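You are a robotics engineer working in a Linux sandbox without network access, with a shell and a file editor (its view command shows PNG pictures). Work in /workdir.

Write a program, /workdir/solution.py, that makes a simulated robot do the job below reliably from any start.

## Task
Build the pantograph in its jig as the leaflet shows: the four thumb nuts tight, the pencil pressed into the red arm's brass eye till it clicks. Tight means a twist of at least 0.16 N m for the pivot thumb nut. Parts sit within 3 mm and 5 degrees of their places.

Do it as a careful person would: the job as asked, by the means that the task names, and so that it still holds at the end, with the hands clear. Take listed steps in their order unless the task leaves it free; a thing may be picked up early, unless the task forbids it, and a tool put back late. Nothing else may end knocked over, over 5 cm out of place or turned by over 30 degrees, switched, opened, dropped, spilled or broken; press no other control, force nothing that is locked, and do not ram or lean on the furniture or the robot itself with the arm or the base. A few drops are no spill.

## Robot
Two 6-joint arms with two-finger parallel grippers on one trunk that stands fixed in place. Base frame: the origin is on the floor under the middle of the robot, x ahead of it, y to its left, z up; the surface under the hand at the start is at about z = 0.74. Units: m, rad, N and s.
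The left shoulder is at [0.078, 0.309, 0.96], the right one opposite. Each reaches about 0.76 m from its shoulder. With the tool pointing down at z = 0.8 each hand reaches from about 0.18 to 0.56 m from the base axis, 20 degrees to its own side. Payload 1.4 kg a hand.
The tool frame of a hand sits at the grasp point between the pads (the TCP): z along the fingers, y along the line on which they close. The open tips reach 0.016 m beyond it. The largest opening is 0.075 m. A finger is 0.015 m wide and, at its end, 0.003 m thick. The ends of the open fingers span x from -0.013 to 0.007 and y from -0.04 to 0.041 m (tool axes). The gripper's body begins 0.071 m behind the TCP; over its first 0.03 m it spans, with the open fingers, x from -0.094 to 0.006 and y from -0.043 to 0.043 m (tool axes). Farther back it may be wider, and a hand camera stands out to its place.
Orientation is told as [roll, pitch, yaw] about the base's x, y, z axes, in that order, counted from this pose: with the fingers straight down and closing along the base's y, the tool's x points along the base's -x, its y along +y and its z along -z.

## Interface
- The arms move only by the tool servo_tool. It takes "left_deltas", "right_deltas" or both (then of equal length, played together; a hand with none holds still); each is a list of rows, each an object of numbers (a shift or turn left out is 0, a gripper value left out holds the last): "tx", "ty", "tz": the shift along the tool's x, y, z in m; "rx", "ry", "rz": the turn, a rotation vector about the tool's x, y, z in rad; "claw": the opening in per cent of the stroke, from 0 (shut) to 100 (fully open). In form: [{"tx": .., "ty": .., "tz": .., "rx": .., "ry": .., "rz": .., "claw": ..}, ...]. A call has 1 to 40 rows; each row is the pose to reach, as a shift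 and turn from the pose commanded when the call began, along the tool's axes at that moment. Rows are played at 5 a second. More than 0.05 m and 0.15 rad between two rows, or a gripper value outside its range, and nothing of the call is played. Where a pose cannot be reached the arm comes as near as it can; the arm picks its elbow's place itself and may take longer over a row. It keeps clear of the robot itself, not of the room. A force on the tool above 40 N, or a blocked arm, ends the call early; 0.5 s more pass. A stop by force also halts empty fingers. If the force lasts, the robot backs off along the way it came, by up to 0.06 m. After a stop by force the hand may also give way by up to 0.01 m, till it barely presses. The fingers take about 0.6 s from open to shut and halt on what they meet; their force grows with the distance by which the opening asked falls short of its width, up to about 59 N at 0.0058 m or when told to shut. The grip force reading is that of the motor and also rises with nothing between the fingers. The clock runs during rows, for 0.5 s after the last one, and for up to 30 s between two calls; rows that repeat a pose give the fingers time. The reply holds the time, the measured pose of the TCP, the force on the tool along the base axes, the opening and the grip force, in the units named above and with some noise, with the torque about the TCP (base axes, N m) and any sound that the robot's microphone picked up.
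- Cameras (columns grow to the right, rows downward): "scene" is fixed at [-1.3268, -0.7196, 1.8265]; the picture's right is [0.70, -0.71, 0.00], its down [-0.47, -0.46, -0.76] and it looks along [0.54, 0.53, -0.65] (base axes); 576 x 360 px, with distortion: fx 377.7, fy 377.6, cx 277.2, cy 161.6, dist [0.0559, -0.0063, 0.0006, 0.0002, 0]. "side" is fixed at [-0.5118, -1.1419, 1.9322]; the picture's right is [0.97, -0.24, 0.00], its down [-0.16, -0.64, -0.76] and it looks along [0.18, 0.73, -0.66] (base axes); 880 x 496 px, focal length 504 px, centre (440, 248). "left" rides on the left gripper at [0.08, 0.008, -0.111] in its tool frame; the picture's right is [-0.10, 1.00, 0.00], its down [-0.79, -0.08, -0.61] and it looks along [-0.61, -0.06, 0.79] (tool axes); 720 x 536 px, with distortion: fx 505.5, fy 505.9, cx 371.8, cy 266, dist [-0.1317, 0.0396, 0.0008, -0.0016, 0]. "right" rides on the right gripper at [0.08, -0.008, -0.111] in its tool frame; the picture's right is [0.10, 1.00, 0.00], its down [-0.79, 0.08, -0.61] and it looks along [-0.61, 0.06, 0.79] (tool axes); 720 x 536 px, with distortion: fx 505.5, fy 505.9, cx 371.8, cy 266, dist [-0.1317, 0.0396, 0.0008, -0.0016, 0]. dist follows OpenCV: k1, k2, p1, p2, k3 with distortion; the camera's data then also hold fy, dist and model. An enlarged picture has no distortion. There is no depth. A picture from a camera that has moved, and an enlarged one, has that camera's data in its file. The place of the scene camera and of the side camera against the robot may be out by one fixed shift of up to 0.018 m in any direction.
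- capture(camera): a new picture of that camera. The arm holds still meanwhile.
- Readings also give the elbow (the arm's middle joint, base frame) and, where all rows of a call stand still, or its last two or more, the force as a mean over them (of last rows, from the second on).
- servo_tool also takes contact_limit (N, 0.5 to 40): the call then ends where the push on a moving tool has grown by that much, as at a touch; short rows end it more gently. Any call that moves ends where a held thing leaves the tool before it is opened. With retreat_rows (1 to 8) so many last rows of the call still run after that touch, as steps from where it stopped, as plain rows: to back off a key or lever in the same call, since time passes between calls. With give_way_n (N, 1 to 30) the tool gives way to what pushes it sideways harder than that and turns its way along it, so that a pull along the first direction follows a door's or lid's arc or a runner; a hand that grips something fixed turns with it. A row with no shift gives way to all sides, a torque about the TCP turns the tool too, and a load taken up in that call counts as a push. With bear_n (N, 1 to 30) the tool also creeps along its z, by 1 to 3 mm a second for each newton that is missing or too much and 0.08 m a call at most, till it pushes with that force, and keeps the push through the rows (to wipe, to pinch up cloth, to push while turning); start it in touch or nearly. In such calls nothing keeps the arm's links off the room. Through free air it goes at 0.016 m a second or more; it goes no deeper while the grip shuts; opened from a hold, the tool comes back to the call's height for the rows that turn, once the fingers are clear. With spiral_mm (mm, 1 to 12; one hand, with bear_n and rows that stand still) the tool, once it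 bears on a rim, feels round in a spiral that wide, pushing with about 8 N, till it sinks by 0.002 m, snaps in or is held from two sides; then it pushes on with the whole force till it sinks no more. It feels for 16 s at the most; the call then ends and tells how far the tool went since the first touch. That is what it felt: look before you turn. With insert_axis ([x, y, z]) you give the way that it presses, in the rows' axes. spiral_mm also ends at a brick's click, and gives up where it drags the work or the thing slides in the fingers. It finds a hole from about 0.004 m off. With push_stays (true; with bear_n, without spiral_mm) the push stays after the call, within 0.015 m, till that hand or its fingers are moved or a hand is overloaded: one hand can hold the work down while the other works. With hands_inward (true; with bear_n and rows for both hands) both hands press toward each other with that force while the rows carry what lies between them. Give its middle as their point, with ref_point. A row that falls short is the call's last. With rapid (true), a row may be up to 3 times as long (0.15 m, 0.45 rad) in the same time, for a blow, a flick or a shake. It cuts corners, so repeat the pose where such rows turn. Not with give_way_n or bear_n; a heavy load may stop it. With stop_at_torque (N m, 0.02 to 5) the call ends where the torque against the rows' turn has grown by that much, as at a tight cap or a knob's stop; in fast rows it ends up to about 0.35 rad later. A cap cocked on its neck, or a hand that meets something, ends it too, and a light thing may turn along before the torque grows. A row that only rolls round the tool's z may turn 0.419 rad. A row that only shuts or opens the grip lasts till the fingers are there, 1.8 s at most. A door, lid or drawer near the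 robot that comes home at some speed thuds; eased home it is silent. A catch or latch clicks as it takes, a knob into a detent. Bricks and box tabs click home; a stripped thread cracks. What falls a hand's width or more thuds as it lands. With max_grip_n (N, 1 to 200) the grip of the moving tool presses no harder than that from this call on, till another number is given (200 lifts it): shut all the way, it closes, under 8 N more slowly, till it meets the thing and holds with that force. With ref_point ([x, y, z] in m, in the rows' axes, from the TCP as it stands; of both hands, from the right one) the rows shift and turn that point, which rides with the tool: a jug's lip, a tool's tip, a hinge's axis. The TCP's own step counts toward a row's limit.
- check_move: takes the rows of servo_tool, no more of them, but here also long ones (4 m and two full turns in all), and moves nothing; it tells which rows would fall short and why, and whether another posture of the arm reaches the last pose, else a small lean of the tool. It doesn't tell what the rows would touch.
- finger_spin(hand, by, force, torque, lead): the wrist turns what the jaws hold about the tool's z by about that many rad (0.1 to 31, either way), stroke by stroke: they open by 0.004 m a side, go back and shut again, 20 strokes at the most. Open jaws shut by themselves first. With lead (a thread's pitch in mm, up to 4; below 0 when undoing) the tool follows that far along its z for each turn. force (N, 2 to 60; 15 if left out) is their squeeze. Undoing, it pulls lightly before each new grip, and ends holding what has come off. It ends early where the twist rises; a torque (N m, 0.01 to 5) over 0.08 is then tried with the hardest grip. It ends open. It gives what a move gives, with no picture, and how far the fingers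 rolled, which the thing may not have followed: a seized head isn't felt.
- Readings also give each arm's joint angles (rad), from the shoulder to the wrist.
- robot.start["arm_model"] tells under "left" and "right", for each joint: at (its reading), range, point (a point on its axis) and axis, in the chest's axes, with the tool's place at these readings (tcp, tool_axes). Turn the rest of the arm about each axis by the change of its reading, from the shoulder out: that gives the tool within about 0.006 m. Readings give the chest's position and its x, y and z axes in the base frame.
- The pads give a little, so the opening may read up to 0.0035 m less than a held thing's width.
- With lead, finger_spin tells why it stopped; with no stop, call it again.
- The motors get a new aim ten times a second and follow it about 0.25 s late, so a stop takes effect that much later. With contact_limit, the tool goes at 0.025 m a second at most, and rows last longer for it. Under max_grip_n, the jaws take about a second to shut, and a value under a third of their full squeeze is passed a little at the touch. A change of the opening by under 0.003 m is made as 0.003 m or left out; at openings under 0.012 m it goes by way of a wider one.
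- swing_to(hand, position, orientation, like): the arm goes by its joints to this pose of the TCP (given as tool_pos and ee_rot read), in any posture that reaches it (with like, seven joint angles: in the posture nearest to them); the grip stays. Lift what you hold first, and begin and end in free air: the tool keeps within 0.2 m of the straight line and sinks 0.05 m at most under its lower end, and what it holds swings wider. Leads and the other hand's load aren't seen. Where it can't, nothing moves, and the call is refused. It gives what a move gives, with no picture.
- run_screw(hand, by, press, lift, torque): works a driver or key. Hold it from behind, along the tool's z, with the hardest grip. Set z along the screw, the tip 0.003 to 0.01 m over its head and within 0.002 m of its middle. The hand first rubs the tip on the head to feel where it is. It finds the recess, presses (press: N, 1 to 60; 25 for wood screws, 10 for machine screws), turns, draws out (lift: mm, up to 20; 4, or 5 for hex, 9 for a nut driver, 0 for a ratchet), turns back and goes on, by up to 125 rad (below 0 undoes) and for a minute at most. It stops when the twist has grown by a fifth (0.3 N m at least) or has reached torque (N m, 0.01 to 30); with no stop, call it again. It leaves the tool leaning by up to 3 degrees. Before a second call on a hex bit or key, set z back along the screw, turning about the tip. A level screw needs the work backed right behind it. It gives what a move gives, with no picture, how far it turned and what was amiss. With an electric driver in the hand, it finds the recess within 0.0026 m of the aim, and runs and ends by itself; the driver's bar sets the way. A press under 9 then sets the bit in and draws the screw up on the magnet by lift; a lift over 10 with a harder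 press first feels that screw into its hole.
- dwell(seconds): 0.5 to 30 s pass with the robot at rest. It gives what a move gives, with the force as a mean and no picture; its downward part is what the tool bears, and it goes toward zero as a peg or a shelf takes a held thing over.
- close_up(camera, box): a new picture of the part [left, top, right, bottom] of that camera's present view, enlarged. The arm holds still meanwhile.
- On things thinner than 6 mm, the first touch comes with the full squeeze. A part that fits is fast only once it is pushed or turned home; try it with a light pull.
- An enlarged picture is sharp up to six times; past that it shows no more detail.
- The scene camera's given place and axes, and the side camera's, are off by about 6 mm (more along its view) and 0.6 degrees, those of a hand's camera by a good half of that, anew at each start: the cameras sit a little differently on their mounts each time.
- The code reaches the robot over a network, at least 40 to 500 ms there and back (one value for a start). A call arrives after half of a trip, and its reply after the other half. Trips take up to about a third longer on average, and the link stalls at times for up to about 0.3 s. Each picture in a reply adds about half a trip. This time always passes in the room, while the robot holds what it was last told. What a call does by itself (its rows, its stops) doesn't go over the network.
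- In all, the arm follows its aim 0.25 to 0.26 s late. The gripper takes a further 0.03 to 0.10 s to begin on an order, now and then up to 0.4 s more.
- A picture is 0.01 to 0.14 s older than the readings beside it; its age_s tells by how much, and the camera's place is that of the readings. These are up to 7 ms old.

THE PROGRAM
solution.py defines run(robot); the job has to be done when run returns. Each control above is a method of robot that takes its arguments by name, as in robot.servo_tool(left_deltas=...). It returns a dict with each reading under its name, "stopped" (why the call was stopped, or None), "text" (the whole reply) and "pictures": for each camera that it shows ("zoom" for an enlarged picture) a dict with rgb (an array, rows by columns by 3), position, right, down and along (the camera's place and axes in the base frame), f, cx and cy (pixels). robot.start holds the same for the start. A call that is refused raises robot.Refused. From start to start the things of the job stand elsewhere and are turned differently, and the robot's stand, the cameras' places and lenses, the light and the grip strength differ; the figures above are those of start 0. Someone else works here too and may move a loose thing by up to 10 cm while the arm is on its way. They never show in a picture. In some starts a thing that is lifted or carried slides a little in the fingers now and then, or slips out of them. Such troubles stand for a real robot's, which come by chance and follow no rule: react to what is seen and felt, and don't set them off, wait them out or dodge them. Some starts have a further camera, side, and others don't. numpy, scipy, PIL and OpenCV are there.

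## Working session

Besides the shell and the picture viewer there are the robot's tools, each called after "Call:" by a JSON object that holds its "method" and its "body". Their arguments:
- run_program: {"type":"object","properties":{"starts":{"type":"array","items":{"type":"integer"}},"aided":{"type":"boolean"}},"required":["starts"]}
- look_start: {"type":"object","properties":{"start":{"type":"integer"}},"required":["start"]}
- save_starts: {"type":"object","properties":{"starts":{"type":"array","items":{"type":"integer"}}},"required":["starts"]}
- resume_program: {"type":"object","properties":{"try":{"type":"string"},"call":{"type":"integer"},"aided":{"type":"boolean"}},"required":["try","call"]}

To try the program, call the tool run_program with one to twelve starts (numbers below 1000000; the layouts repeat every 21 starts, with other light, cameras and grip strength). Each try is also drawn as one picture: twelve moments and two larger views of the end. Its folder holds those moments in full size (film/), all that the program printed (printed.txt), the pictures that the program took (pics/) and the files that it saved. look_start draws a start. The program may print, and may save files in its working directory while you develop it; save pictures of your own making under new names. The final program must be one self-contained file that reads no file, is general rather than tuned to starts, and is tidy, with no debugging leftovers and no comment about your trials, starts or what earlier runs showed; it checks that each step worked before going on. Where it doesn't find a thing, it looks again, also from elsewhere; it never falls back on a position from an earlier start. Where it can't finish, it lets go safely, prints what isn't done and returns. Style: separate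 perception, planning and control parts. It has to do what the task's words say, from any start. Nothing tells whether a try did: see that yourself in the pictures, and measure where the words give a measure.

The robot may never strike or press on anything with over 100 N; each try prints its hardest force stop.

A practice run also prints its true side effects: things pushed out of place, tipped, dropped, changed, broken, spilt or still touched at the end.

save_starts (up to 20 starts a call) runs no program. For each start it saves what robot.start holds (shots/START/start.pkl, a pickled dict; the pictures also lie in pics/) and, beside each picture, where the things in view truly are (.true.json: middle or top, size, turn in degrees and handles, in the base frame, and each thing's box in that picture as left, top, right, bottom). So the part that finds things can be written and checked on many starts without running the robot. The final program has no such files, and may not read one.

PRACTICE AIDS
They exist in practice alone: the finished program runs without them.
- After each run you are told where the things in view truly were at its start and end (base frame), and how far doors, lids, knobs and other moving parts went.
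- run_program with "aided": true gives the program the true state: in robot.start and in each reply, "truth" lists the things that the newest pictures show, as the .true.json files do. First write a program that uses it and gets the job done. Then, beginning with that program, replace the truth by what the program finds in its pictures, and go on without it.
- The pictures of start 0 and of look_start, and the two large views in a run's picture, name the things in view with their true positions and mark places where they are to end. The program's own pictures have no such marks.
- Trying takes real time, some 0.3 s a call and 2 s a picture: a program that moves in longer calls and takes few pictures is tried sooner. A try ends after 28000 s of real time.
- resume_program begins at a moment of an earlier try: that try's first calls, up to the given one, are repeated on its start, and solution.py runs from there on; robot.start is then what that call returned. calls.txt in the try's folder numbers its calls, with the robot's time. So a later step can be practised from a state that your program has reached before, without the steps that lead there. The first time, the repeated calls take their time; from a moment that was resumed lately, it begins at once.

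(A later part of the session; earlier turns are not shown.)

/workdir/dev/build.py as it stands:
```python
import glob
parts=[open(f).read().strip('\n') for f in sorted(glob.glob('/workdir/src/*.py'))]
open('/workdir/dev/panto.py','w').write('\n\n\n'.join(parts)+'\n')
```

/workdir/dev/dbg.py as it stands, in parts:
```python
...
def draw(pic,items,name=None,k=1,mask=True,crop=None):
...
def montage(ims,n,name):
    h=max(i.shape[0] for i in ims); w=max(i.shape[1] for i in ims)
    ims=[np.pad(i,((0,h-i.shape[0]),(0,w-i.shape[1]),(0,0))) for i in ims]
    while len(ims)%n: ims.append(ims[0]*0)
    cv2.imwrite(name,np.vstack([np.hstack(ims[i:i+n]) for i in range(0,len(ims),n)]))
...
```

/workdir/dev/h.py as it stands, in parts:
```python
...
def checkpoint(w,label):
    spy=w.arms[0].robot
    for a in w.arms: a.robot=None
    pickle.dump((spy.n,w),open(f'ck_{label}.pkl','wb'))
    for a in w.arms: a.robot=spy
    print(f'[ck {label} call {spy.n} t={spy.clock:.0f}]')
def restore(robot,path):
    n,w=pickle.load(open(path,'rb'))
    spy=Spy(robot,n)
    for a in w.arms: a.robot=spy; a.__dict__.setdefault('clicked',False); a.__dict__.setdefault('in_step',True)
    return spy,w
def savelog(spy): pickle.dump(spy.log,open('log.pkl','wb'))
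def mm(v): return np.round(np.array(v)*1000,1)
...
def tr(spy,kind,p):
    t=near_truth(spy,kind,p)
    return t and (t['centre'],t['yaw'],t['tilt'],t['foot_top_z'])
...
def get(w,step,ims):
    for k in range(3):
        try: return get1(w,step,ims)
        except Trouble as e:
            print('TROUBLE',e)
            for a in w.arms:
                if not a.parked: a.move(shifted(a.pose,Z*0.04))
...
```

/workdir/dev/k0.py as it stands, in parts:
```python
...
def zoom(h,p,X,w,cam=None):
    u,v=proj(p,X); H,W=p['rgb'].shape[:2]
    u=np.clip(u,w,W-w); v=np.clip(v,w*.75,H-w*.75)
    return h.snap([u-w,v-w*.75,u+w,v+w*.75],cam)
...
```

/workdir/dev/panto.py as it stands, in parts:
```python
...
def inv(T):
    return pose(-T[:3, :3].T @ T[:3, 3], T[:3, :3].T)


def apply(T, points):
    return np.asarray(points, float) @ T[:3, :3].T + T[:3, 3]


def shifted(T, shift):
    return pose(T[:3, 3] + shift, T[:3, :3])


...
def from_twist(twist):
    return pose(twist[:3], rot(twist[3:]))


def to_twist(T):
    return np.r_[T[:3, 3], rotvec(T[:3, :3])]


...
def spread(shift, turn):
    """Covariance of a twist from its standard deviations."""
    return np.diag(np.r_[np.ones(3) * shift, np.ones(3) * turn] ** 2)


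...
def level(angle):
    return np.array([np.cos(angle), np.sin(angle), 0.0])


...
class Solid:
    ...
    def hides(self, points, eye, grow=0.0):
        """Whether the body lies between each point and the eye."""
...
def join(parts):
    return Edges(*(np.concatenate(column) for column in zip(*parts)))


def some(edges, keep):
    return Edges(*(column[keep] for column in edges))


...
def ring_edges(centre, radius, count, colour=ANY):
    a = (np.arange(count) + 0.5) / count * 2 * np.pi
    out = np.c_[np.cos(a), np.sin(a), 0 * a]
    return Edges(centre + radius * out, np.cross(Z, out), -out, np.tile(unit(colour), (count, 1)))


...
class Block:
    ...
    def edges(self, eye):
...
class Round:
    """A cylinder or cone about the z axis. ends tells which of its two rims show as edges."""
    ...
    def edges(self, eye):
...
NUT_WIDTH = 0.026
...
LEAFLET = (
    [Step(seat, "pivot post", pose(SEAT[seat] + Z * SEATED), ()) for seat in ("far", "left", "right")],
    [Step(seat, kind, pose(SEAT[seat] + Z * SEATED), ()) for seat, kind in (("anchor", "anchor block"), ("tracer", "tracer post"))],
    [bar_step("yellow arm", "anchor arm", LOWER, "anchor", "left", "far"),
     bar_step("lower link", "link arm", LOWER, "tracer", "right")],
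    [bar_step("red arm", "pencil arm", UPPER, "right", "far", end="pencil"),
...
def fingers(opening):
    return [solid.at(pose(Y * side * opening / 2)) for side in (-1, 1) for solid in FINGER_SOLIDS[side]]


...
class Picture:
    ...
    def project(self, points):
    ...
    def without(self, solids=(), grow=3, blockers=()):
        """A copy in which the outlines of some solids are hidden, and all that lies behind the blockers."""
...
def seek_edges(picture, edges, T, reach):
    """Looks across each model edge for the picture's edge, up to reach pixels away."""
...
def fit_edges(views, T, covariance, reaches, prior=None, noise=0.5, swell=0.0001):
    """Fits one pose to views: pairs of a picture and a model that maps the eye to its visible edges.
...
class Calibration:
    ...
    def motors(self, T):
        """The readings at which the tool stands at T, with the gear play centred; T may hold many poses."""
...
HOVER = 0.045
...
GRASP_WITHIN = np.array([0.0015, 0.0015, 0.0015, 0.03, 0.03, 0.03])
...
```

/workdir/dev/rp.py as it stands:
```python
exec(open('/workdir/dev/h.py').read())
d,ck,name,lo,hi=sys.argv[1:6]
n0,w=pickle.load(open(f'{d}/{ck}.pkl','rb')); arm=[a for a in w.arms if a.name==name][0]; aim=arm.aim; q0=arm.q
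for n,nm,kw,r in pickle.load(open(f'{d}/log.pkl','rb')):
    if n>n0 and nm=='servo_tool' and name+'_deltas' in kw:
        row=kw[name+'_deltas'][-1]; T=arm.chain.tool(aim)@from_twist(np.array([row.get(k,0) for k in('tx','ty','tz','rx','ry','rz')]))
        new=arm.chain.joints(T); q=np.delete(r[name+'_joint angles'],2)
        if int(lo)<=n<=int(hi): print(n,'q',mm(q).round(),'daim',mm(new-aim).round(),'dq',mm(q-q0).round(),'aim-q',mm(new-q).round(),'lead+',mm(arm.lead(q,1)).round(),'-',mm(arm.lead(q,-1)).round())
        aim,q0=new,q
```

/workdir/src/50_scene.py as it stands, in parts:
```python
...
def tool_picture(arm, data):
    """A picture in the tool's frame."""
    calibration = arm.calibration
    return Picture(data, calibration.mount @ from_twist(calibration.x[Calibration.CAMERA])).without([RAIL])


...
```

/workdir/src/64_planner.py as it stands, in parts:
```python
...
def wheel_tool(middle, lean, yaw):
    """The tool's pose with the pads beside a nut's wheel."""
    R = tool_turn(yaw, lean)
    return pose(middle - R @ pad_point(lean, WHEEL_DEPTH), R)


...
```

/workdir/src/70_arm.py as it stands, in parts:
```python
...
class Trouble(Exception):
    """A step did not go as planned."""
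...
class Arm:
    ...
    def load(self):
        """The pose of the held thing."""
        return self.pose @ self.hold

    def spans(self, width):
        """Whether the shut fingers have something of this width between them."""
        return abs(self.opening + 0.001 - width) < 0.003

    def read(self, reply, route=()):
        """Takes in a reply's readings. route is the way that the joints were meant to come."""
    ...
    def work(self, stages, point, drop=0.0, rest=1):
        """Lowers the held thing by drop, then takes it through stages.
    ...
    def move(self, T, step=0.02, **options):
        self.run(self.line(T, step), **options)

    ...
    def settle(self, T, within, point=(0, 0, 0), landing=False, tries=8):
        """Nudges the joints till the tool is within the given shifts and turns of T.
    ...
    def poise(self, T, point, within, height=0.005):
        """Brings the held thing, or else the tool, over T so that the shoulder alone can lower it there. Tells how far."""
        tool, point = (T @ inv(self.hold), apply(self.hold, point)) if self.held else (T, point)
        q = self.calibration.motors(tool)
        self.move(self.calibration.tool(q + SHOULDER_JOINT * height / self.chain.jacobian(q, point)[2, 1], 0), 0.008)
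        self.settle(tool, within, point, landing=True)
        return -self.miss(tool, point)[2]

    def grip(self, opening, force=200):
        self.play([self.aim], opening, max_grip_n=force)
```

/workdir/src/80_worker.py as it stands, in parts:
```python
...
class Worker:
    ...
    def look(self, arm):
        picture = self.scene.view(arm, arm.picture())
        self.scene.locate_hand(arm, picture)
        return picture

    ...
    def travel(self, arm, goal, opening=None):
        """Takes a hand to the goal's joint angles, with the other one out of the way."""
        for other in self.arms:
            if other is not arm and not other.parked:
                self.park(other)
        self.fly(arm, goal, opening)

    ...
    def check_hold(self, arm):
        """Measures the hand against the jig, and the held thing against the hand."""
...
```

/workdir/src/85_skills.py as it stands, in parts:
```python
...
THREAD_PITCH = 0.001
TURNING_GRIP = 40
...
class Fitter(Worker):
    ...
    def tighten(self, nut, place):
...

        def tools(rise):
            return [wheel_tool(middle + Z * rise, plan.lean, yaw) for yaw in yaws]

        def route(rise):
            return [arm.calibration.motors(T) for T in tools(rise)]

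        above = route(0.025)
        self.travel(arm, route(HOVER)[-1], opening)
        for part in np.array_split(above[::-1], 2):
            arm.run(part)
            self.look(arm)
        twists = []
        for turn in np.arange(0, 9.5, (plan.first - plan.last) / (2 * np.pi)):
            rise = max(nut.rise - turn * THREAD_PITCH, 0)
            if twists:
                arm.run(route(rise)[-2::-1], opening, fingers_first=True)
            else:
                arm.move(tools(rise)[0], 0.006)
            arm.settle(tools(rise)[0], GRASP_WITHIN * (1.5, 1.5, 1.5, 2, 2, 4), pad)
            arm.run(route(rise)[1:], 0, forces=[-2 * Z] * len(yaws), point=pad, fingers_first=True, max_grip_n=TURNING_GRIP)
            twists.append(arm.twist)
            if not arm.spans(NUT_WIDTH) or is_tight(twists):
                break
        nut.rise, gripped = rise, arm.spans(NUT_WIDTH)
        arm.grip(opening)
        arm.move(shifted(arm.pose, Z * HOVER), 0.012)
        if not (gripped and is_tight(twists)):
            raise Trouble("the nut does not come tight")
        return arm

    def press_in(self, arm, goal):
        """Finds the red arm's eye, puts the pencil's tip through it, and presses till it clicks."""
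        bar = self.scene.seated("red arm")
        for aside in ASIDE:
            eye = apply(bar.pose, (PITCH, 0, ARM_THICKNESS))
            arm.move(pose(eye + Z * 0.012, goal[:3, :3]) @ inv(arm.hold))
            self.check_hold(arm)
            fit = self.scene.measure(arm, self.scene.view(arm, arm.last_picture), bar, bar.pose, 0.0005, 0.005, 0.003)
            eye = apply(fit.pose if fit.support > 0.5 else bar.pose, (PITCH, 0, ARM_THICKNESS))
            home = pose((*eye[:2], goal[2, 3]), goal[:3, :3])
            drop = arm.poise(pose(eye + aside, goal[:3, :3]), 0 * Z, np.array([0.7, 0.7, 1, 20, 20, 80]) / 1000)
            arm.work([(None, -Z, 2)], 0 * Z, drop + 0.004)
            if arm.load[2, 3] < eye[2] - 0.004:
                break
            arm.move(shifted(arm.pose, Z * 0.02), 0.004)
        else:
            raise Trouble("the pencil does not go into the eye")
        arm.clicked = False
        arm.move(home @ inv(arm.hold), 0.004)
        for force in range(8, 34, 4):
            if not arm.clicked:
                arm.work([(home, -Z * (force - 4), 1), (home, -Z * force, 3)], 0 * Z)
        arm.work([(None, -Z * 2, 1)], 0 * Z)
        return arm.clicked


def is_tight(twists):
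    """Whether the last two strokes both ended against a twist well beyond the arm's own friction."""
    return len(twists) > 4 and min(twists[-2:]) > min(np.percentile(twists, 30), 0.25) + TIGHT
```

```bash
cd /workdir; python dev/rp.py runs/032_start1 ck_on_far_nut left 486 506 | cut -c1-150; python - <<'EOF'
import pickle,numpy as np
np.set_printoptions(precision=1,suppress=True,linewidth=200)
for n,name,kw,r in pickle.load(open('runs/032_start1/log.pkl','rb')):
    for a in ('left',):
      if name=='servo_tool' and a+'_deltas' in kw and (n>=455):
        rows=kw[a+'_deltas']
        print(n,a,len(rows),np.array(r[a+'_tool_pos'])*1000,np.array(r[a+'_ee_rot'])*1000,r[a+'_contact_force'],r[a+'_opening'])
EOF
ls runs/032_start1/film
```

```text
486 q [ 400. 1114.  866.  805. 1075. -892.] daim [ -207.    40.     6.    16. -1034. -1787.] dq [ -197.     0.     7.   -15. -1011. -1775.] aim-q [  4
487 q [ 595. 1110.  867.  810. 2075.  887.] daim [ 210.   -8.  -25.    9. 1024. 1833.] dq [ 195.   -4.    1.    5. 1000. 1779.] aim-q [ 18.  -4.  70. 
488 q [ 398. 1108.  878.  799. 1072. -901.] daim [ -210.     9.    25.   -10. -1024. -1833.] dq [ -197.    -2.    11.   -11. -1003. -1788.] aim-q [  6
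489 q [ 595. 1117.  855.  815. 2075.  887.] daim [ 210.   -8.  -25.    9. 1024. 1833.] dq [ 197.    9.  -23.   16. 1003. 1788.] aim-q [ 18. -10.  82. 
490 q [ 398. 1115.  862.  813. 1072. -899.] daim [ -210.     9.    25.   -10. -1024. -1833.] dq [ -197.    -2.     7.    -2. -1003. -1786.] aim-q [  6
491 q [ 595. 1114.  862.  813. 2073.  887.] daim [ 210.   -8.  -25.    9. 1024. 1833.] dq [ 197.   -1.    0.    0. 1001. 1786.] aim-q [ 18.  -7.  75. 
492 q [ 398. 1117.  860.  815. 1072. -897.] daim [ -210.     9.    25.   -10. -1024. -1833.] dq [ -197.     3.    -2.     2. -1001. -1784.] aim-q [  6
493 q [ 597. 1115.  860.  813. 2075.  888.] daim [ 210.   -8.  -25.    9. 1024. 1833.] dq [ 199.   -2.    0.   -2. 1003. 1785.] aim-q [ 16.  -7.  78. 
494 q [ 398. 1108.  881.  798. 1077. -892.] daim [ -210.     9.    25.   -10. -1024. -1833.] dq [ -199.    -7.    21.   -15.  -998. -1780.] aim-q [  6
495 q [ 600. 1110.  878.  923. 2080.  862.] daim [ 210.   -8.  -25.    9. 1024. 1833.] dq [ 202.    2.   -3.  125. 1003. 1754.] aim-q [  13.   -2.   6
496 q [ 597. 1107.  880.  923. 2080.  873.] daim [-17. -80.  36. -53. -12.   0.] dq [-3. -3.  2.  0.  0. 11.] aim-q [  -1.  -79.   94. -184.   -2.   4
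497 q [ 597. 1103.  885.  920. 2080.  880.] daim [13. -4.  1.  0. 26.  8.] dq [ 0. -4.  5. -3.  0.  7.] aim-q [  13.  -79.   90. -181.   24.   46.] le
498 q [ 599. 1103.  885.  918. 2082.  874.] daim [  0.  -4.   4.  -5.   8. -36.] dq [ 2.  0.  0. -2.  2. -6.] aim-q [  11.  -83.   94. -184.   30.   1
499 q [ 600. 1103.  887.  916. 2086.  873.] daim [ 1. -4.  0.  2. 10. 24.] dq [ 1.  0.  2. -2.  4. -1.] aim-q [  11.  -87.   93. -180.   36.   41.] le
500 q [ 600. 1103.  887.  916. 2087.  876.] daim [ 2. -4.  1. -2.  2. 13.] dq [0. 0. 0. 0. 1. 3.] aim-q [  13.  -91.   94. -182.   37.   51.] lead+ [ 
501 q [ 600. 1103.  887.  916. 2089.  880.] daim [ 0. -0. -0. -0.  0.  1.] dq [0. 0. 0. 0. 2. 4.] aim-q [  13.  -91.   94. -182.   35.   48.] lead+ [ 
502 q [ 600. 1101.  888.  916. 2091.  874.] daim [  0.   0.   0.  -2.  -1. -38.] dq [ 0. -2.  1.  0.  2. -6.] aim-q [  13.  -89.   93. -184.   32.   1
503 q [ 606. 1103.  890.  911. 2098.  867.] daim [ 1. 51.  1. -6.  4. -6.] dq [ 6.  2.  2. -5.  7. -7.] aim-q [   8.  -40.   92. -185.   29.   17.] le
504 q [ 387. 1110.  874.  873. 1098. -888.] daim [ -211.    54.   -18.    56. -1061. -1800.] dq [ -219.     7.   -16.   -38. -1000. -1755.] aim-q [ 16
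505 q [ 386. 1126.  869.  890. 1073. -899.] daim [0. 0. 0. 0. 0. 0.] dq [ -1.  16.  -5.  17. -25. -11.] aim-q [  18.   -9.   95. -108.   -7.  -16.] le
506 q [ 386. 1093.  752. 1035. 1077. -899.] daim [  -3. -116.  -94.  206.   14.   24.] dq [   0.  -33. -117.  145.    4.    0.] aim-q [ 15. -92. 118. 
455 left 5 [553.5  31.4 807. ] [  31. -600.  388.] [-1.8, 0.9, 1.7] 0.038
456 left 1 [554.1  28.2 808.2] [  28. -614.  386.] [0.6, -0.5, 0.5] 0.038
457 left 17 [557.4  35.3 806.1] [  -21.  -602. -1376.] [-6.9, 2.0, 1.8] 0.0251
458 left 17 [553.7  28.  808.5] [  21. -606.  376.] [-5.8, 5.1, 0.6] 0.038
459 left 17 [558.8  35.5 806.8] [   -9.  -602. -1383.] [-6.4, 1.1, 1.4] 0.0247
460 left 17 [553.8  28.4 808.9] [  19. -607.  377.] [-5.7, 5.4, 0.3] 0.0376
461 left 17 [558.9  36.  807. ] [   -7.  -604. -1386.] [-5.8, 1.2, 2.1] 0.0243
462 left 17 [553.8  28.5 809. ] [  21. -608.  377.] [-6.0, 4.9, -0.3] 0.0376
463 left 17 [559.3  35.4 807.2] [   -9.  -602. -1386.] [-6.8, 2.3, 2.6] 0.0251
464 left 17 [554.   27.9 808.1] [  21. -607.  377.] [-5.0, 4.8, -0.2] 0.038
465 left 17 [559.   35.8 806. ] [   -5.  -602. -1391.] [-6.7, 1.4, 1.9] 0.0247
466 left 17 [554.6  26.7 807.5] [  23. -606.  379.] [-5.7, 5.3, 0.2] 0.0376
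467 left 17 [558.3  36.1 805.4] [   -9.  -606. -1388.] [-6.5, 1.7, 1.5] 0.0247
468 left 17 [553.1  27.4 808.1] [  23. -609.  377.] [-4.9, 4.8, -0.3] 0.0376
469 left 17 [558.2  36.3 806.1] [  -10.  -602. -1381.] [-6.9, 2.5, 2.6] 0.0251
470 left 17 [554.2  27.5 807.1] [  23. -609.  377.] [-5.0, 4.3, 0.4] 0.038
471 left 17 [558.7  35.1 805.3] [   -7.  -599. -1386.] [-5.6, 1.8, 1.8] 0.0243
472 left 17 [552.7  27.1 807.1] [  19. -609.  377.] [-5.1, 5.0, 0.3] 0.0384
473 left 17 [558.4  36.8 805. ] [  -11.  -606. -1380.] [-7.4, 2.3, 2.5] 0.0247
474 left 17 [553.2  28.7 805.3] [  23. -607.  374.] [-5.5, 4.8, -0.2] 0.0376
475 left 17 [558.8  35.3 804.7] [   -7.  -600. -1382.] [-7.0, 1.7, 2.0] 0.0251
476 left 17 [552.9  28.4 806.2] [  24. -607.  372.] [-6.1, 5.6, -0.3] 0.038
477 left 17 [558.3  35.6 804.9] [   -5.  -602. -1386.] [-6.7, 2.7, 2.7] 0.0243
478 left 17 [553.   27.7 804. ] [  23. -608.  379.] [-5.6, 5.1, 0.1] 0.0384
479 left 17 [558.6  36.2 802.7] [   -5.  -600. -1388.] [-6.3, 1.6, 2.0] 0.0247
480 left 17 [553.7  27.6 805. ] [  17. -608.  381.] [-5.1, 4.2, 0.6] 0.0376
481 left 17 [559.   35.4 803.4] [   -4.  -606. -1396.] [-6.9, 1.2, 2.3] 0.0247
482 left 17 [554.2  27.4 805.4] [  23. -608.  377.] [-5.8, 4.4, 0.6] 0.0376
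483 left 17 [558.4  35.5 803.5] [  -14.  -600. -1381.] [-6.6, 2.0, 3.2] 0.0243
484 left 17 [553.3  25.7 804.1] [  21. -607.  375.] [-5.4, 4.8, -0.1] 0.0384
485 left 1 [552.8  28.6 805.3] [  35. -613.  366.] [1.3, -1.1, 0.2] 0.0384
486 left 16 [559.   35.7 803.3] [   -9.  -604. -1380.] [-3.8, 1.6, 2.1] 0.0251
487 left 17 [553.1  27.5 804.3] [  23. -607.  377.] [-5.4, 4.6, -0.4] 0.038
488 left 17 [558.6  36.5 803.2] [   -7.  -605. -1389.] [-6.1, 2.0, 1.8] 0.0247
489 left 17 [553.4  26.4 804.2] [  22. -607.  377.] [-5.9, 4.2, 0.8] 0.0376
490 left 17 [558.   37.  802.3] [  -14.  -601. -1382.] [-6.5, 1.0, 3.2] 0.0243
491 left 17 [552.9  26.7 804.3] [  21. -606.  375.] [-5.5, 3.4, 0.6] 0.0384
492 left 17 [558.1  37.3 802.4] [  -15.  -600. -1380.] [-7.2, 2.8, 2.6] 0.0251
493 left 17 [552.5  26.7 803.7] [  23. -606.  377.] [-4.8, 3.1, 0.3] 0.038
494 left 17 [557.9  38.  801.6] [  -10.  -599. -1378.] [-6.7, 2.1, 1.9] 0.0247
495 left 17 [527.2  42.8 797.2] [ 159. -534.  278.] [-10.0, 5.4, 2.1] 0.0372
496 left 1 [528.4  44.2 798.2] [ 150. -537.  297.] [-4.1, -0.2, 0.2] 0.0372
497 left 1 [528.2  43.9 798.6] [ 145. -540.  304.] [1.2, -2.0, 1.4] 0.0372
498 left 1 [528.   43.7 798.6] [ 148. -539.  297.] [1.5, -3.1, 0.1] 0.0372
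499 left 1 [528.   43.6 798.9] [ 152. -543.  293.] [1.1, -3.7, -1.2] 0.0372
500 left 1 [528.2  43.6 798.9] [ 150. -546.  296.] [0.3, -1.0, -0.6] 0.0372
501 left 1 [528.3  43.6 799. ] [ 150. -546.  300.] [0.3, -1.6, -1.0] 0.0372
502 left 1 [528.6  43.4 799.3] [ 152. -548.  293.] [1.1, -3.8, -0.4] 0.0372
503 left 1 [528.   42.8 798.7] [ 162. -553.  279.] [-2.9, -0.1, 0.4] 0.0372
504 left 17 [547.5  52.1 798.1] [  -68.  -543. -1326.] [-8.6, 5.7, 4.7] 0.0
505 left 1 [541.6  51.1 791.6] [ -105.  -546. -1323.] [-7.5, 4.8, 2.2] 0.0384
506 left 5 [543.2  51.7 836.8] [  -98.  -545. -1323.] [0.0, -0.2, -1.2] 0.038
00_556s.png
01_586s.png
02_586s.png
03_617s.png
04_652s.png
05_686s.png
06_686s.png
07_725s.png
08_764s.png
09_808s.png
10_808s.png
11_821s.png
```

View /workdir/runs/032_start1/film.png

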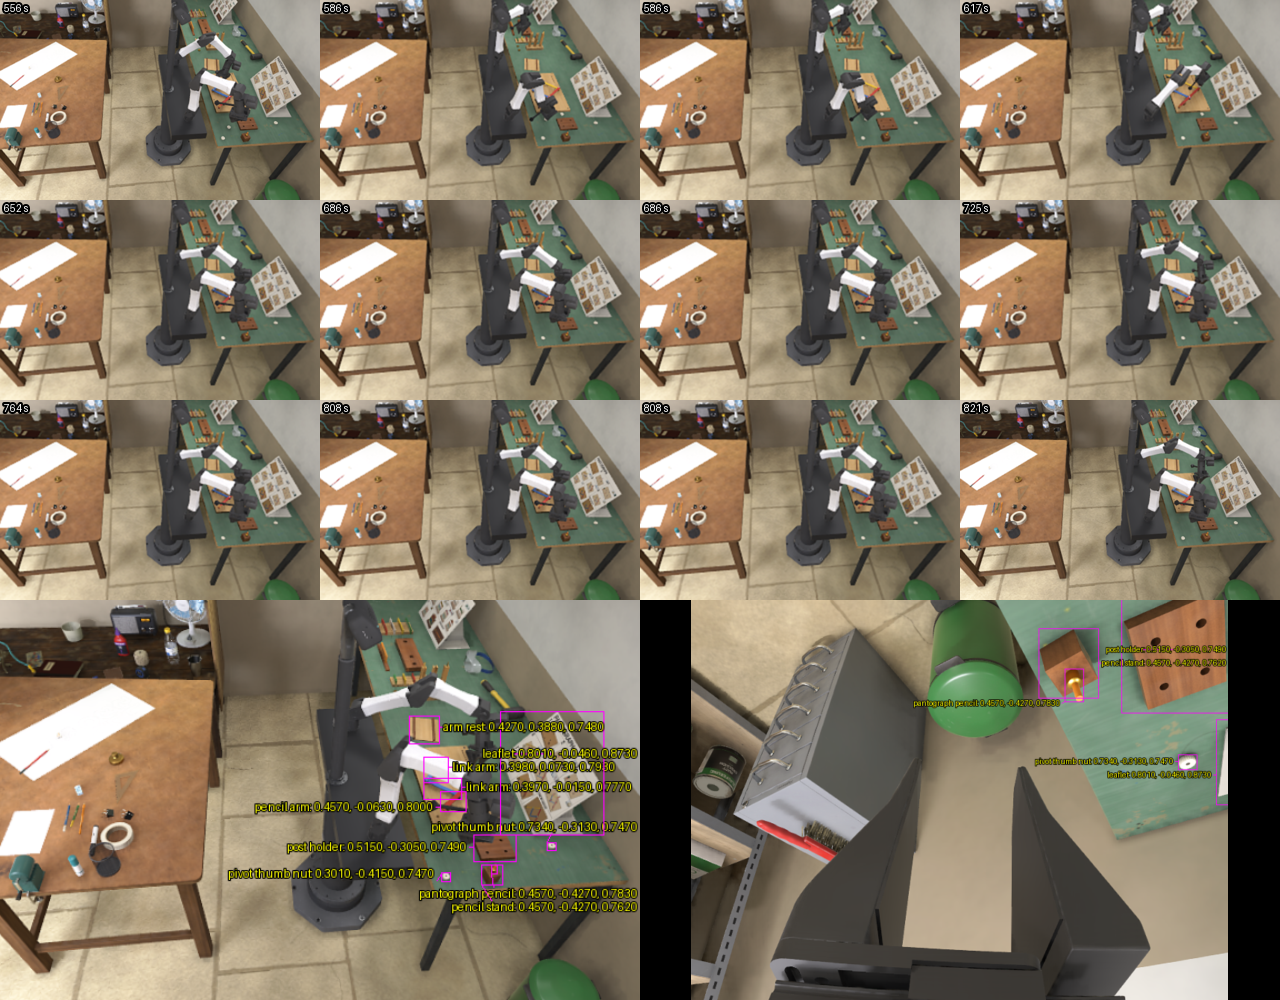

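```bash
cd /workdir; python - <<'EOF'
def sub(path,a,b,n=1):
    s=open(path).read(); assert s.count(a)>=1,(path,a); open(path,'w').write(s.replace(a,b) if n==0 else s.replace(a,b,n))
p='src/85_skills.py'
s=open(p).read()
i=s.index('        def tools(rise):'); j=s.index('    def press_in')
s=s[:i]+'''        def route(rise):
            return [arm.calibration.motors(wheel_tool(middle + Z * rise, plan.lean, yaw)) for yaw in yaws]

        self.travel(arm, route(HOVER)[-1], opening)
        for part in np.array_split(route(0.025)[::-1], 2):
            arm.run(part)
            self.look(arm)
        twists, height, way_in = [], nut.rise, []
        for _ in np.arange(0, 9.5, (plan.first - plan.last) / (2 * np.pi)):
            rise = max(height - len(twists) * (plan.first - plan.last) / (2 * np.pi) * THREAD_PITCH, 0.0015)
            arm.run(way_in + [route(rise + k)[0] for k in (0.005, 0.002, 0)], opening, fingers_first=True)
            start = wheel_tool(middle + Z * rise, plan.lean, plan.first)
            if arm.settle(start, GRASP_WITHIN * (1.5, 1.5, 1.5, 2, 2, 4), pad, tries=4) > 2.5:
                break
            arm.run(route(rise)[1:], 0, forces=[-2 * Z] * len(yaws), point=pad, fingers_first=True, max_grip_n=TURNING_GRIP)
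            if not arm.spans(NUT_WIDTH):
                break
            twists.append(arm.twist)
            if is_tight(twists):
                break
            nut.rise, way_in = rise, route(rise + 0.006)[:0:-1]
        arm.grip(opening)
        arm.move(shifted(arm.pose, Z * HOVER), 0.012)
        if not is_tight(twists):
            raise Trouble("the nut does not come tight")
        return arm

'''+s[j:]
open(p,'w').write(s)
EOF
python dev/build.py; cp solution.py dev/x_nuts.py; cat > solution.py <<'EOF'
exec(open('/workdir/dev/h.py').read())
def run(robot):
    spy,w=restore(robot,'/workdir/runs/023_start1/ck_upper_link.pkl'); S=w.scene; ims=[]
    try:
        step=LEAFLET[4][0]
        m,t=get(w,step,ims); arm=m.arm; goal=m.goal
        checkpoint(w,'held_far_nut')
        over=shifted(goal,Z*0.012); within=np.array([0.5,0.5,1,15,15,50])/1000
        arm.move(shifted(over,Z*0.012)@inv(arm.hold)); w.check_hold(arm)
        def rel(): return mm(arm.load[:3,3]-over[:3,3])
        for k,aside in enumerate([(0,0),(2,0),(-2,0),(0,2),(0,-2),(-1,0),(1,1),(1,-1),(-3,0),(3,0),(0,3),(-1.5,-1.5),(-1.5,1.5)]):
            drop=arm.poise(shifted(over,np.r_[aside,0]/1000),0*Z,within); out=[]
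            arm.work([(None,-3*Z,3)],0*Z,drop+0.003); out.append(rel())
            if out[-1][2]>-4.5:
                arm.work([(None,-7*Z,2)],0*Z); out.append(rel())
            if out[-1][2]>-5.5:
                arm.work([(None,-5*Z+2*level(a),1) for a in np.arange(9)*np.pi/2]+[(None,-3*Z,1)],0*Z); out.append(rel())
            print(aside,*out)
            arm.move(shifted(over,Z*0.008)@inv(arm.hold),0.004)
            if k%3==2:
                w.check_hold(arm); print(mm(to_twist(arm.hold@arm.grasp.tool)),'est',rel(),tr(spy,'nut',goal[:3,3]),tr(spy,'pivot post',goal[:3,3]))
    except Exception:
        traceback.print_exc(file=sys.stdout)
    savelog(spy)
EOF
```

```text
(no output)
```

Call:
{"method": "resume_program", "body": {"try": "runs/023_start1", "call": 396, "aided": true}}

```text
start 1: the program ran to its end; ended at 765 s after 164 calls; force stops 0; side effects: pg nut0 is still touched; picture: runs/033_start1/film.png
truly, at the start (base frame, m): pivot post middle [0.662, -0.073, 0.767], turned -110.0 degrees; tracer post middle [0.331, -0.348, 0.749], turned 130.0 degrees; pivot post middle [0.404, -0.282, 0.767], turned -15.0 degrees; pivot post middle [0.644, -0.43, 0.767], turned -164.0 degrees; anchor block middle [0.619, -0.208, 0.763], turned -94.0 degrees; anchor arm middle [0.414, 0.329, 0.759], turned 166.0 degrees; link arm middle [0.424, 0.368, 0.759], turned 166.0 degrees; pencil arm middle [0.433, 0.407, 0.759], turned 166.0 degrees; link arm middle [0.442, 0.446, 0.759], turned 166.0 degrees; pivot thumb nut middle [0.371, -0.326, 0.747], turned 71.0 degrees; pivot thumb nut middle [0.301, -0.415, 0.747], turned -74.0 degrees; pivot thumb nut middle [0.51, -0.214, 0.747], turned 128.0 degrees; pivot thumb nut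 middle [0.734, -0.313, 0.747], turned -58.0 degrees; pantograph pencil middle [0.457, -0.427, 0.783], turned -82.0 degrees; arm rest middle [0.428, 0.388, 0.748], turned -104.0 degrees; post holder middle [0.515, -0.305, 0.749], turned -90.0 degrees
truly, at the end (base frame, m): pivot post middle [0.449, -0.061, 0.772], turned -90.0 degrees; tracer post middle [0.343, 0.03, 0.771], turned 0.0 degrees; pivot post middle [0.553, 0.028, 0.784], turned 0.0 degrees; pivot post middle [0.449, 0.119, 0.772], turned -90.0 degrees; anchor block middle [0.342, 0.21, 0.767], turned 0.0 degrees; anchor arm middle [0.448, 0.119, 0.784], turned 139.0 degrees; link arm middle [0.395, -0.016, 0.778], turned 139.0 degrees; pencil arm middle [0.448, -0.063, 0.788], turned -139.0 degrees; link arm middle [0.395, 0.075, 0.787], turned -140.0 degrees; pivot thumb nut middle [0.554, 0.028, 0.812], turned 81.0 degrees; pivot thumb nut middle [0.301, -0.415, 0.747], turned -74.0 degrees; pivot thumb nut middle [0.51, -0.214, 0.747], turned 128.0 degrees; pivot thumb nut middle [0.734, -0.313, 0.747], turned -58.0 degrees; pantograph pencil middle [0.457, -0.427, 0.783], turned -82.0 degrees; leaflet middle [0.801, -0.046, 0.873], turned -94.0 degrees; side upright middle [0.46, 0.635, 0.845], turned -90.0 degrees
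far nut right final 3.0 0.026 [ 365.7 -317.3  758.7] lean 35 yaw -0 -> [553.7  36.8 804.7] lean 35 yaw 30
 seen [ 370.4 -317.2  740. ] yaw -0 tilt 0.4
TROUBLE the thumb nut is not where it was
far nut right final 3.0 0.026 [ 364.  -247.3  758.6] lean 35 yaw 15 -> [553.7  36.8 804.7] lean 35 yaw 30
 seen [ 371.3 -244.6  739.2] yaw 0 tilt 0.9
 held 0.0247 0.95 65 [ -0.9  -0.1   0.8 -49.   -9.5 -71.9]
[ck held_far_nut call 420 t=596]
(0, 0) [-0.6 -0.9 -1.8] [-1.1 -1.  -2.2] [-0.7 -0.3 -1.6]
(2, 0) [ 1.2 -0.4 -7.5]
(-2, 0) [-1.8 -1.1  0.2] [-2.3 -1.5 -0.4] [-1.6 -1.3  0.3]
[ -1.4   0.1   1.6 -42.3 -18.  -66.9] est [-1.4 -0.6  3. ] ([0.554, 0.027, 0.809], 82.0, 0, [0.802, 0.816]) ([0.553, 0.027, 0.781], 0.0, 0, [0.754, 0.808])
(0, 2) [-0.6  0.6 -2. ] [-1.5  0.8 -2.2] [-0.4  0.8 -1.5]
(0, -2) [-1.5 -2.4 -1.2] [-2.2 -2.9 -1.8] [-1.3 -2.3 -0.8]
(-1, 0) [-1.4 -0.9 -1.8] [-1.5 -1.3 -2.1] [-0.9 -0.8 -1.2]
[ -1.4   0.    1.7 -42.5 -23.5 -67.3] est [-0.2  0.1  7.8] ([0.555, 0.028, 0.814], 81.0, 1, [0.807, 0.821]) ([0.554, 0.028, 0.786], 0.0, 1, [0.759, 0.813])
(1, 1) [ 0.1  0.4 -0.9] [-0.5 -0.1 -1.7] [ 0.   0.4 -0.6]
(1, -1) [ 0.4 -1.5 -0.7] [-0.6 -1.  -1.7] [ 0.7 -1.2 -0.7]
(-3, 0) [-2.4 -1.1 -0.7] [-3.1 -1.3 -1.3] [-1.9 -0.9 -0.3]
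[ -1.6   0.1   1.8 -42.6 -18.1 -68.1] est [-0.5  0.4  8.7] ([0.554, 0.028, 0.815], 81.0, 1, [0.808, 0.822]) ([0.553, 0.028, 0.787], 0.0, 1, [0.76, 0.814])
(3, 0) [ 2.6  0.3 -8.3]
(0, 3) [ 0.2  1.2 -1.5] [-0.3  0.5 -1.8] [ 0.8  1.4 -1. ]
(-1.5, -1.5) [-2.  -2.  -1.1] [-2.3 -2.2 -1.4] [-2.3 -1.9 -0.9]
[ -1.6   0.1   1.9 -42.  -21.8 -68. ] est [0.1 0.3 8.7] ([0.554, 0.028, 0.815], 81.0, 1, [0.808, 0.822]) ([0.554, 0.028, 0.787], 0.0, 1, [0.76, 0.814])
(-1.5, 1.5) [-0.8  0.1 -1.3] [-0.8 -0.8 -1.8] [-0.1 -0.3 -1. ]
```

```bash
cd /workdir; ls runs/033_start1/pics | grep zoom.png; python - <<'EOF'
import cv2,glob,numpy as np
fs=sorted(glob.glob('/workdir/runs/033_start1/pics/*zoom.png'))
ims=[cv2.imread(f)[::-1,::-1] for f in (fs[1],fs[3])]
cv2.imwrite('m1.png',np.hstack([cv2.resize(i,None,fx=1.3,fy=1.3,interpolation=cv2.INTER_CUBIC) for i in ims]))
EOF
```

```text
450_zoom.png
457_zoom.png
467_zoom.png
470_zoom.png
501_zoom.png
532_zoom.png
565_zoom.png
598_zoom.png
```

View /workdir/m1.png

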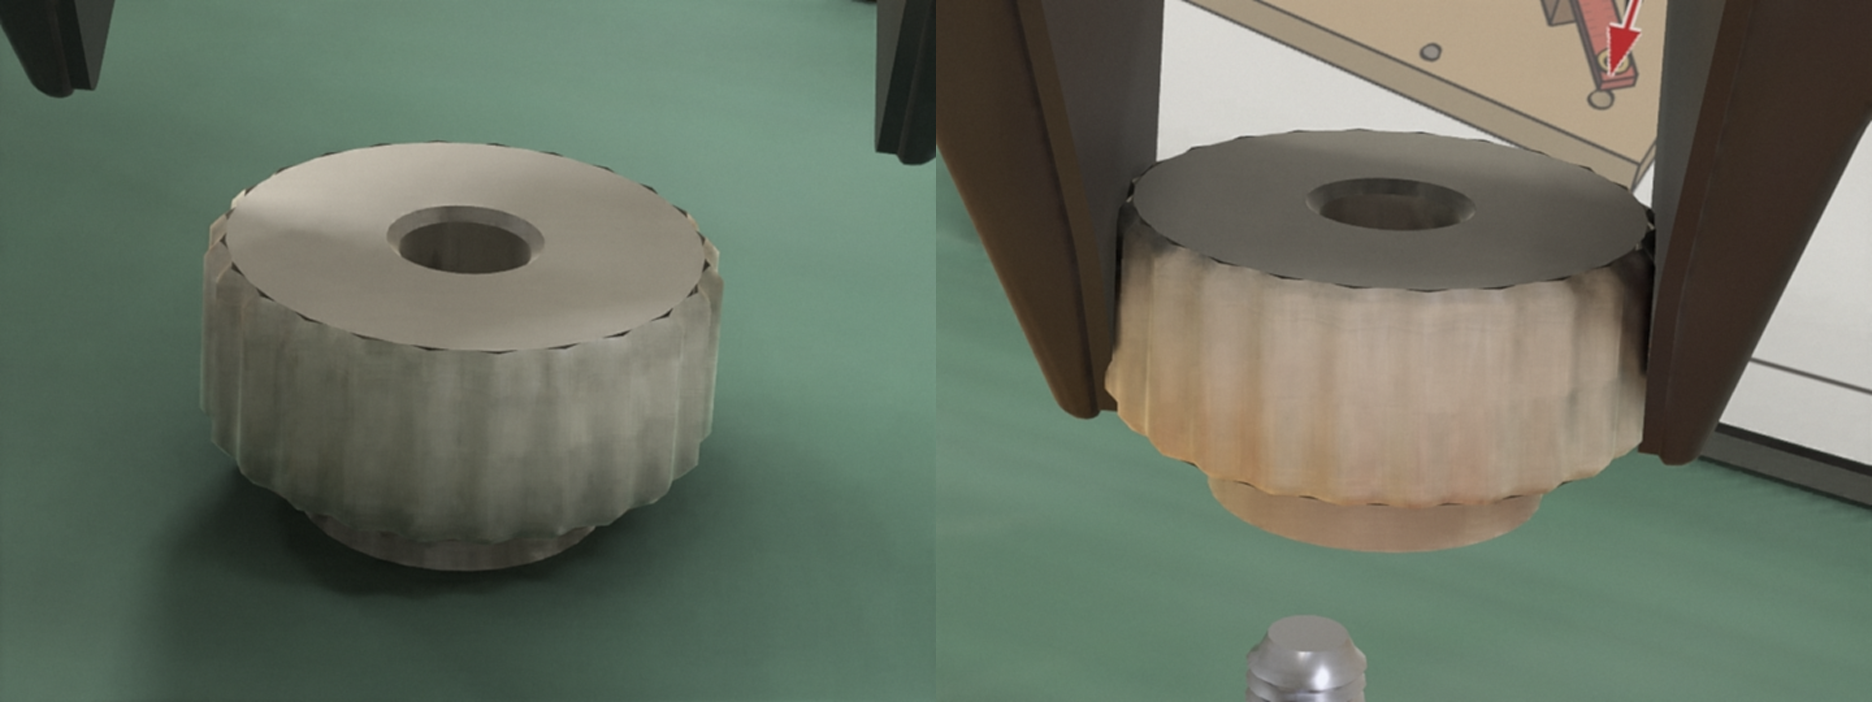

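```bash
cd /workdir; cat > dev/n1.py <<'EOF'
exec(open('/workdir/dev/h.py').read())
from scipy.optimize import least_squares
np.set_printoptions(precision=2)
n,w=pickle.load(open('runs/033_start1/ck_held_far_nut.pkl','rb')); arm=w.arms[0]
def load(f):
    d=json.load(open(f[:-3]+'json')); d['rgb']=cv2.imread(f)[...,::-1]; return d
fs=sorted(glob.glob('runs/033_start1/pics/*zoom.png'))[2:]
def groups(p,eye):
    rt,rh,rb,H=p
    top=ring_edges(Z*H,rt,48); hole=ring_edges(Z*H,rh,24)
    b=Round('white',0,0.004,rb,ends=(True,False)).edges(eye); b=some(b,~Round('white',0.004,0.014,0.0128).solid.hides(b.point,eye,0.0003))
    return [top,hole,b]
p=np.array([12.2,4.0,8.0,14.0])/1000
pics=[tool_picture(arm,load(f)).without(blockers=fingers(0.0268)) for f in fs]
Ts=[arm.hold.copy() for f in fs]
for it in range(4):
    obs=[]
    for i,pic in enumerate(pics):
        fit=fit_edges([(pic,lambda eye:join(groups(p,eye)))],Ts[i],spread(0.005,(0.05,0.05,1e-4)),(20,12,8,5,3) if it==0 else (5,3),swell=1e-6); Ts[i]=fit.pose
        obs.append([seek_edges(pic,g,Ts[i],4) for g in groups(p,apply(inv(Ts[i]),pic.eye))])
    def res(x):
        out=[]; q=np.r_[x[:3]/1000,p[3]]
        for i,pic in enumerate(pics):
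            T=Ts[i]@from_twist(np.r_[x[3+5*i:8+5*i]/1000,0])
            for k,(pts,px,nm,wt) in enumerate(obs[i]):
                pts=pts*(q[k]/p[k],q[k]/p[k],1); out.append(((px-pic.project(apply(T,pts)))*nm).sum(1)*wt)
        return np.concatenate(out)
    r=least_squares(res,np.r_[p[:3]*1000,np.zeros(5*len(pics))],loss='cauchy',f_scale=0.7)
    p[:3]=r.x[:3]/1000; Ts=[T@from_twist(np.r_[r.x[3+5*i:8+5*i]/1000,0]) for i,T in enumerate(Ts)]
    print(p*1000,np.std(r.fun))
for T in Ts: print(mm(to_twist(T@arm.grasp.tool)),mm(T[:3,3]))
print('old',mm(to_twist(arm.hold@arm.grasp.tool)),mm(arm.hold[:3,3]))
montage([draw(pic,[(apply(T,join(groups(p,apply(inv(T),pic.eye))).point),(0,0,255))],k=1.3) for pic,T in list(zip(pics,Ts))[1:3]],2,'m1.png')
EOF
python dev/n1.py
```

```text
[11.96  3.93  7.95 14.  ] 1.225908997141567
[11.93  3.93  7.98 14.  ] 0.7828484899869775
[11.94  3.93  7.99 14.  ] 0.7921034198456393
[11.94  3.93  7.99 14.  ] 0.7902189717692629
[ -0.3  -0.2  -0.4 -49.4  13.9 -71.6] [ 6.9  0.2 17.4]
[ -0.3  -0.2  -0.4 -49.1  13.1 -71.8] [ 6.8  0.2 17.5]
[ -0.1  -0.2  -0.5 -47.7  -3.7 -72.8] [ 6.8  0.2 17.5]
[ -0.1  -0.2  -0.5 -48.4  -2.5 -72.3] [ 6.8  0.2 17.5]
[ -0.1  -0.2  -0.5 -48.7  -0.9 -72.1] [ 6.8  0.2 17.5]
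[ -0.1  -0.2  -0.5 -48.8  -0.5 -72.1] [ 6.8  0.2 17.4]
old [ -0.9  -0.1   0.8 -49.   -9.5 -71.9] [ 5.8  0.3 18.9]
```

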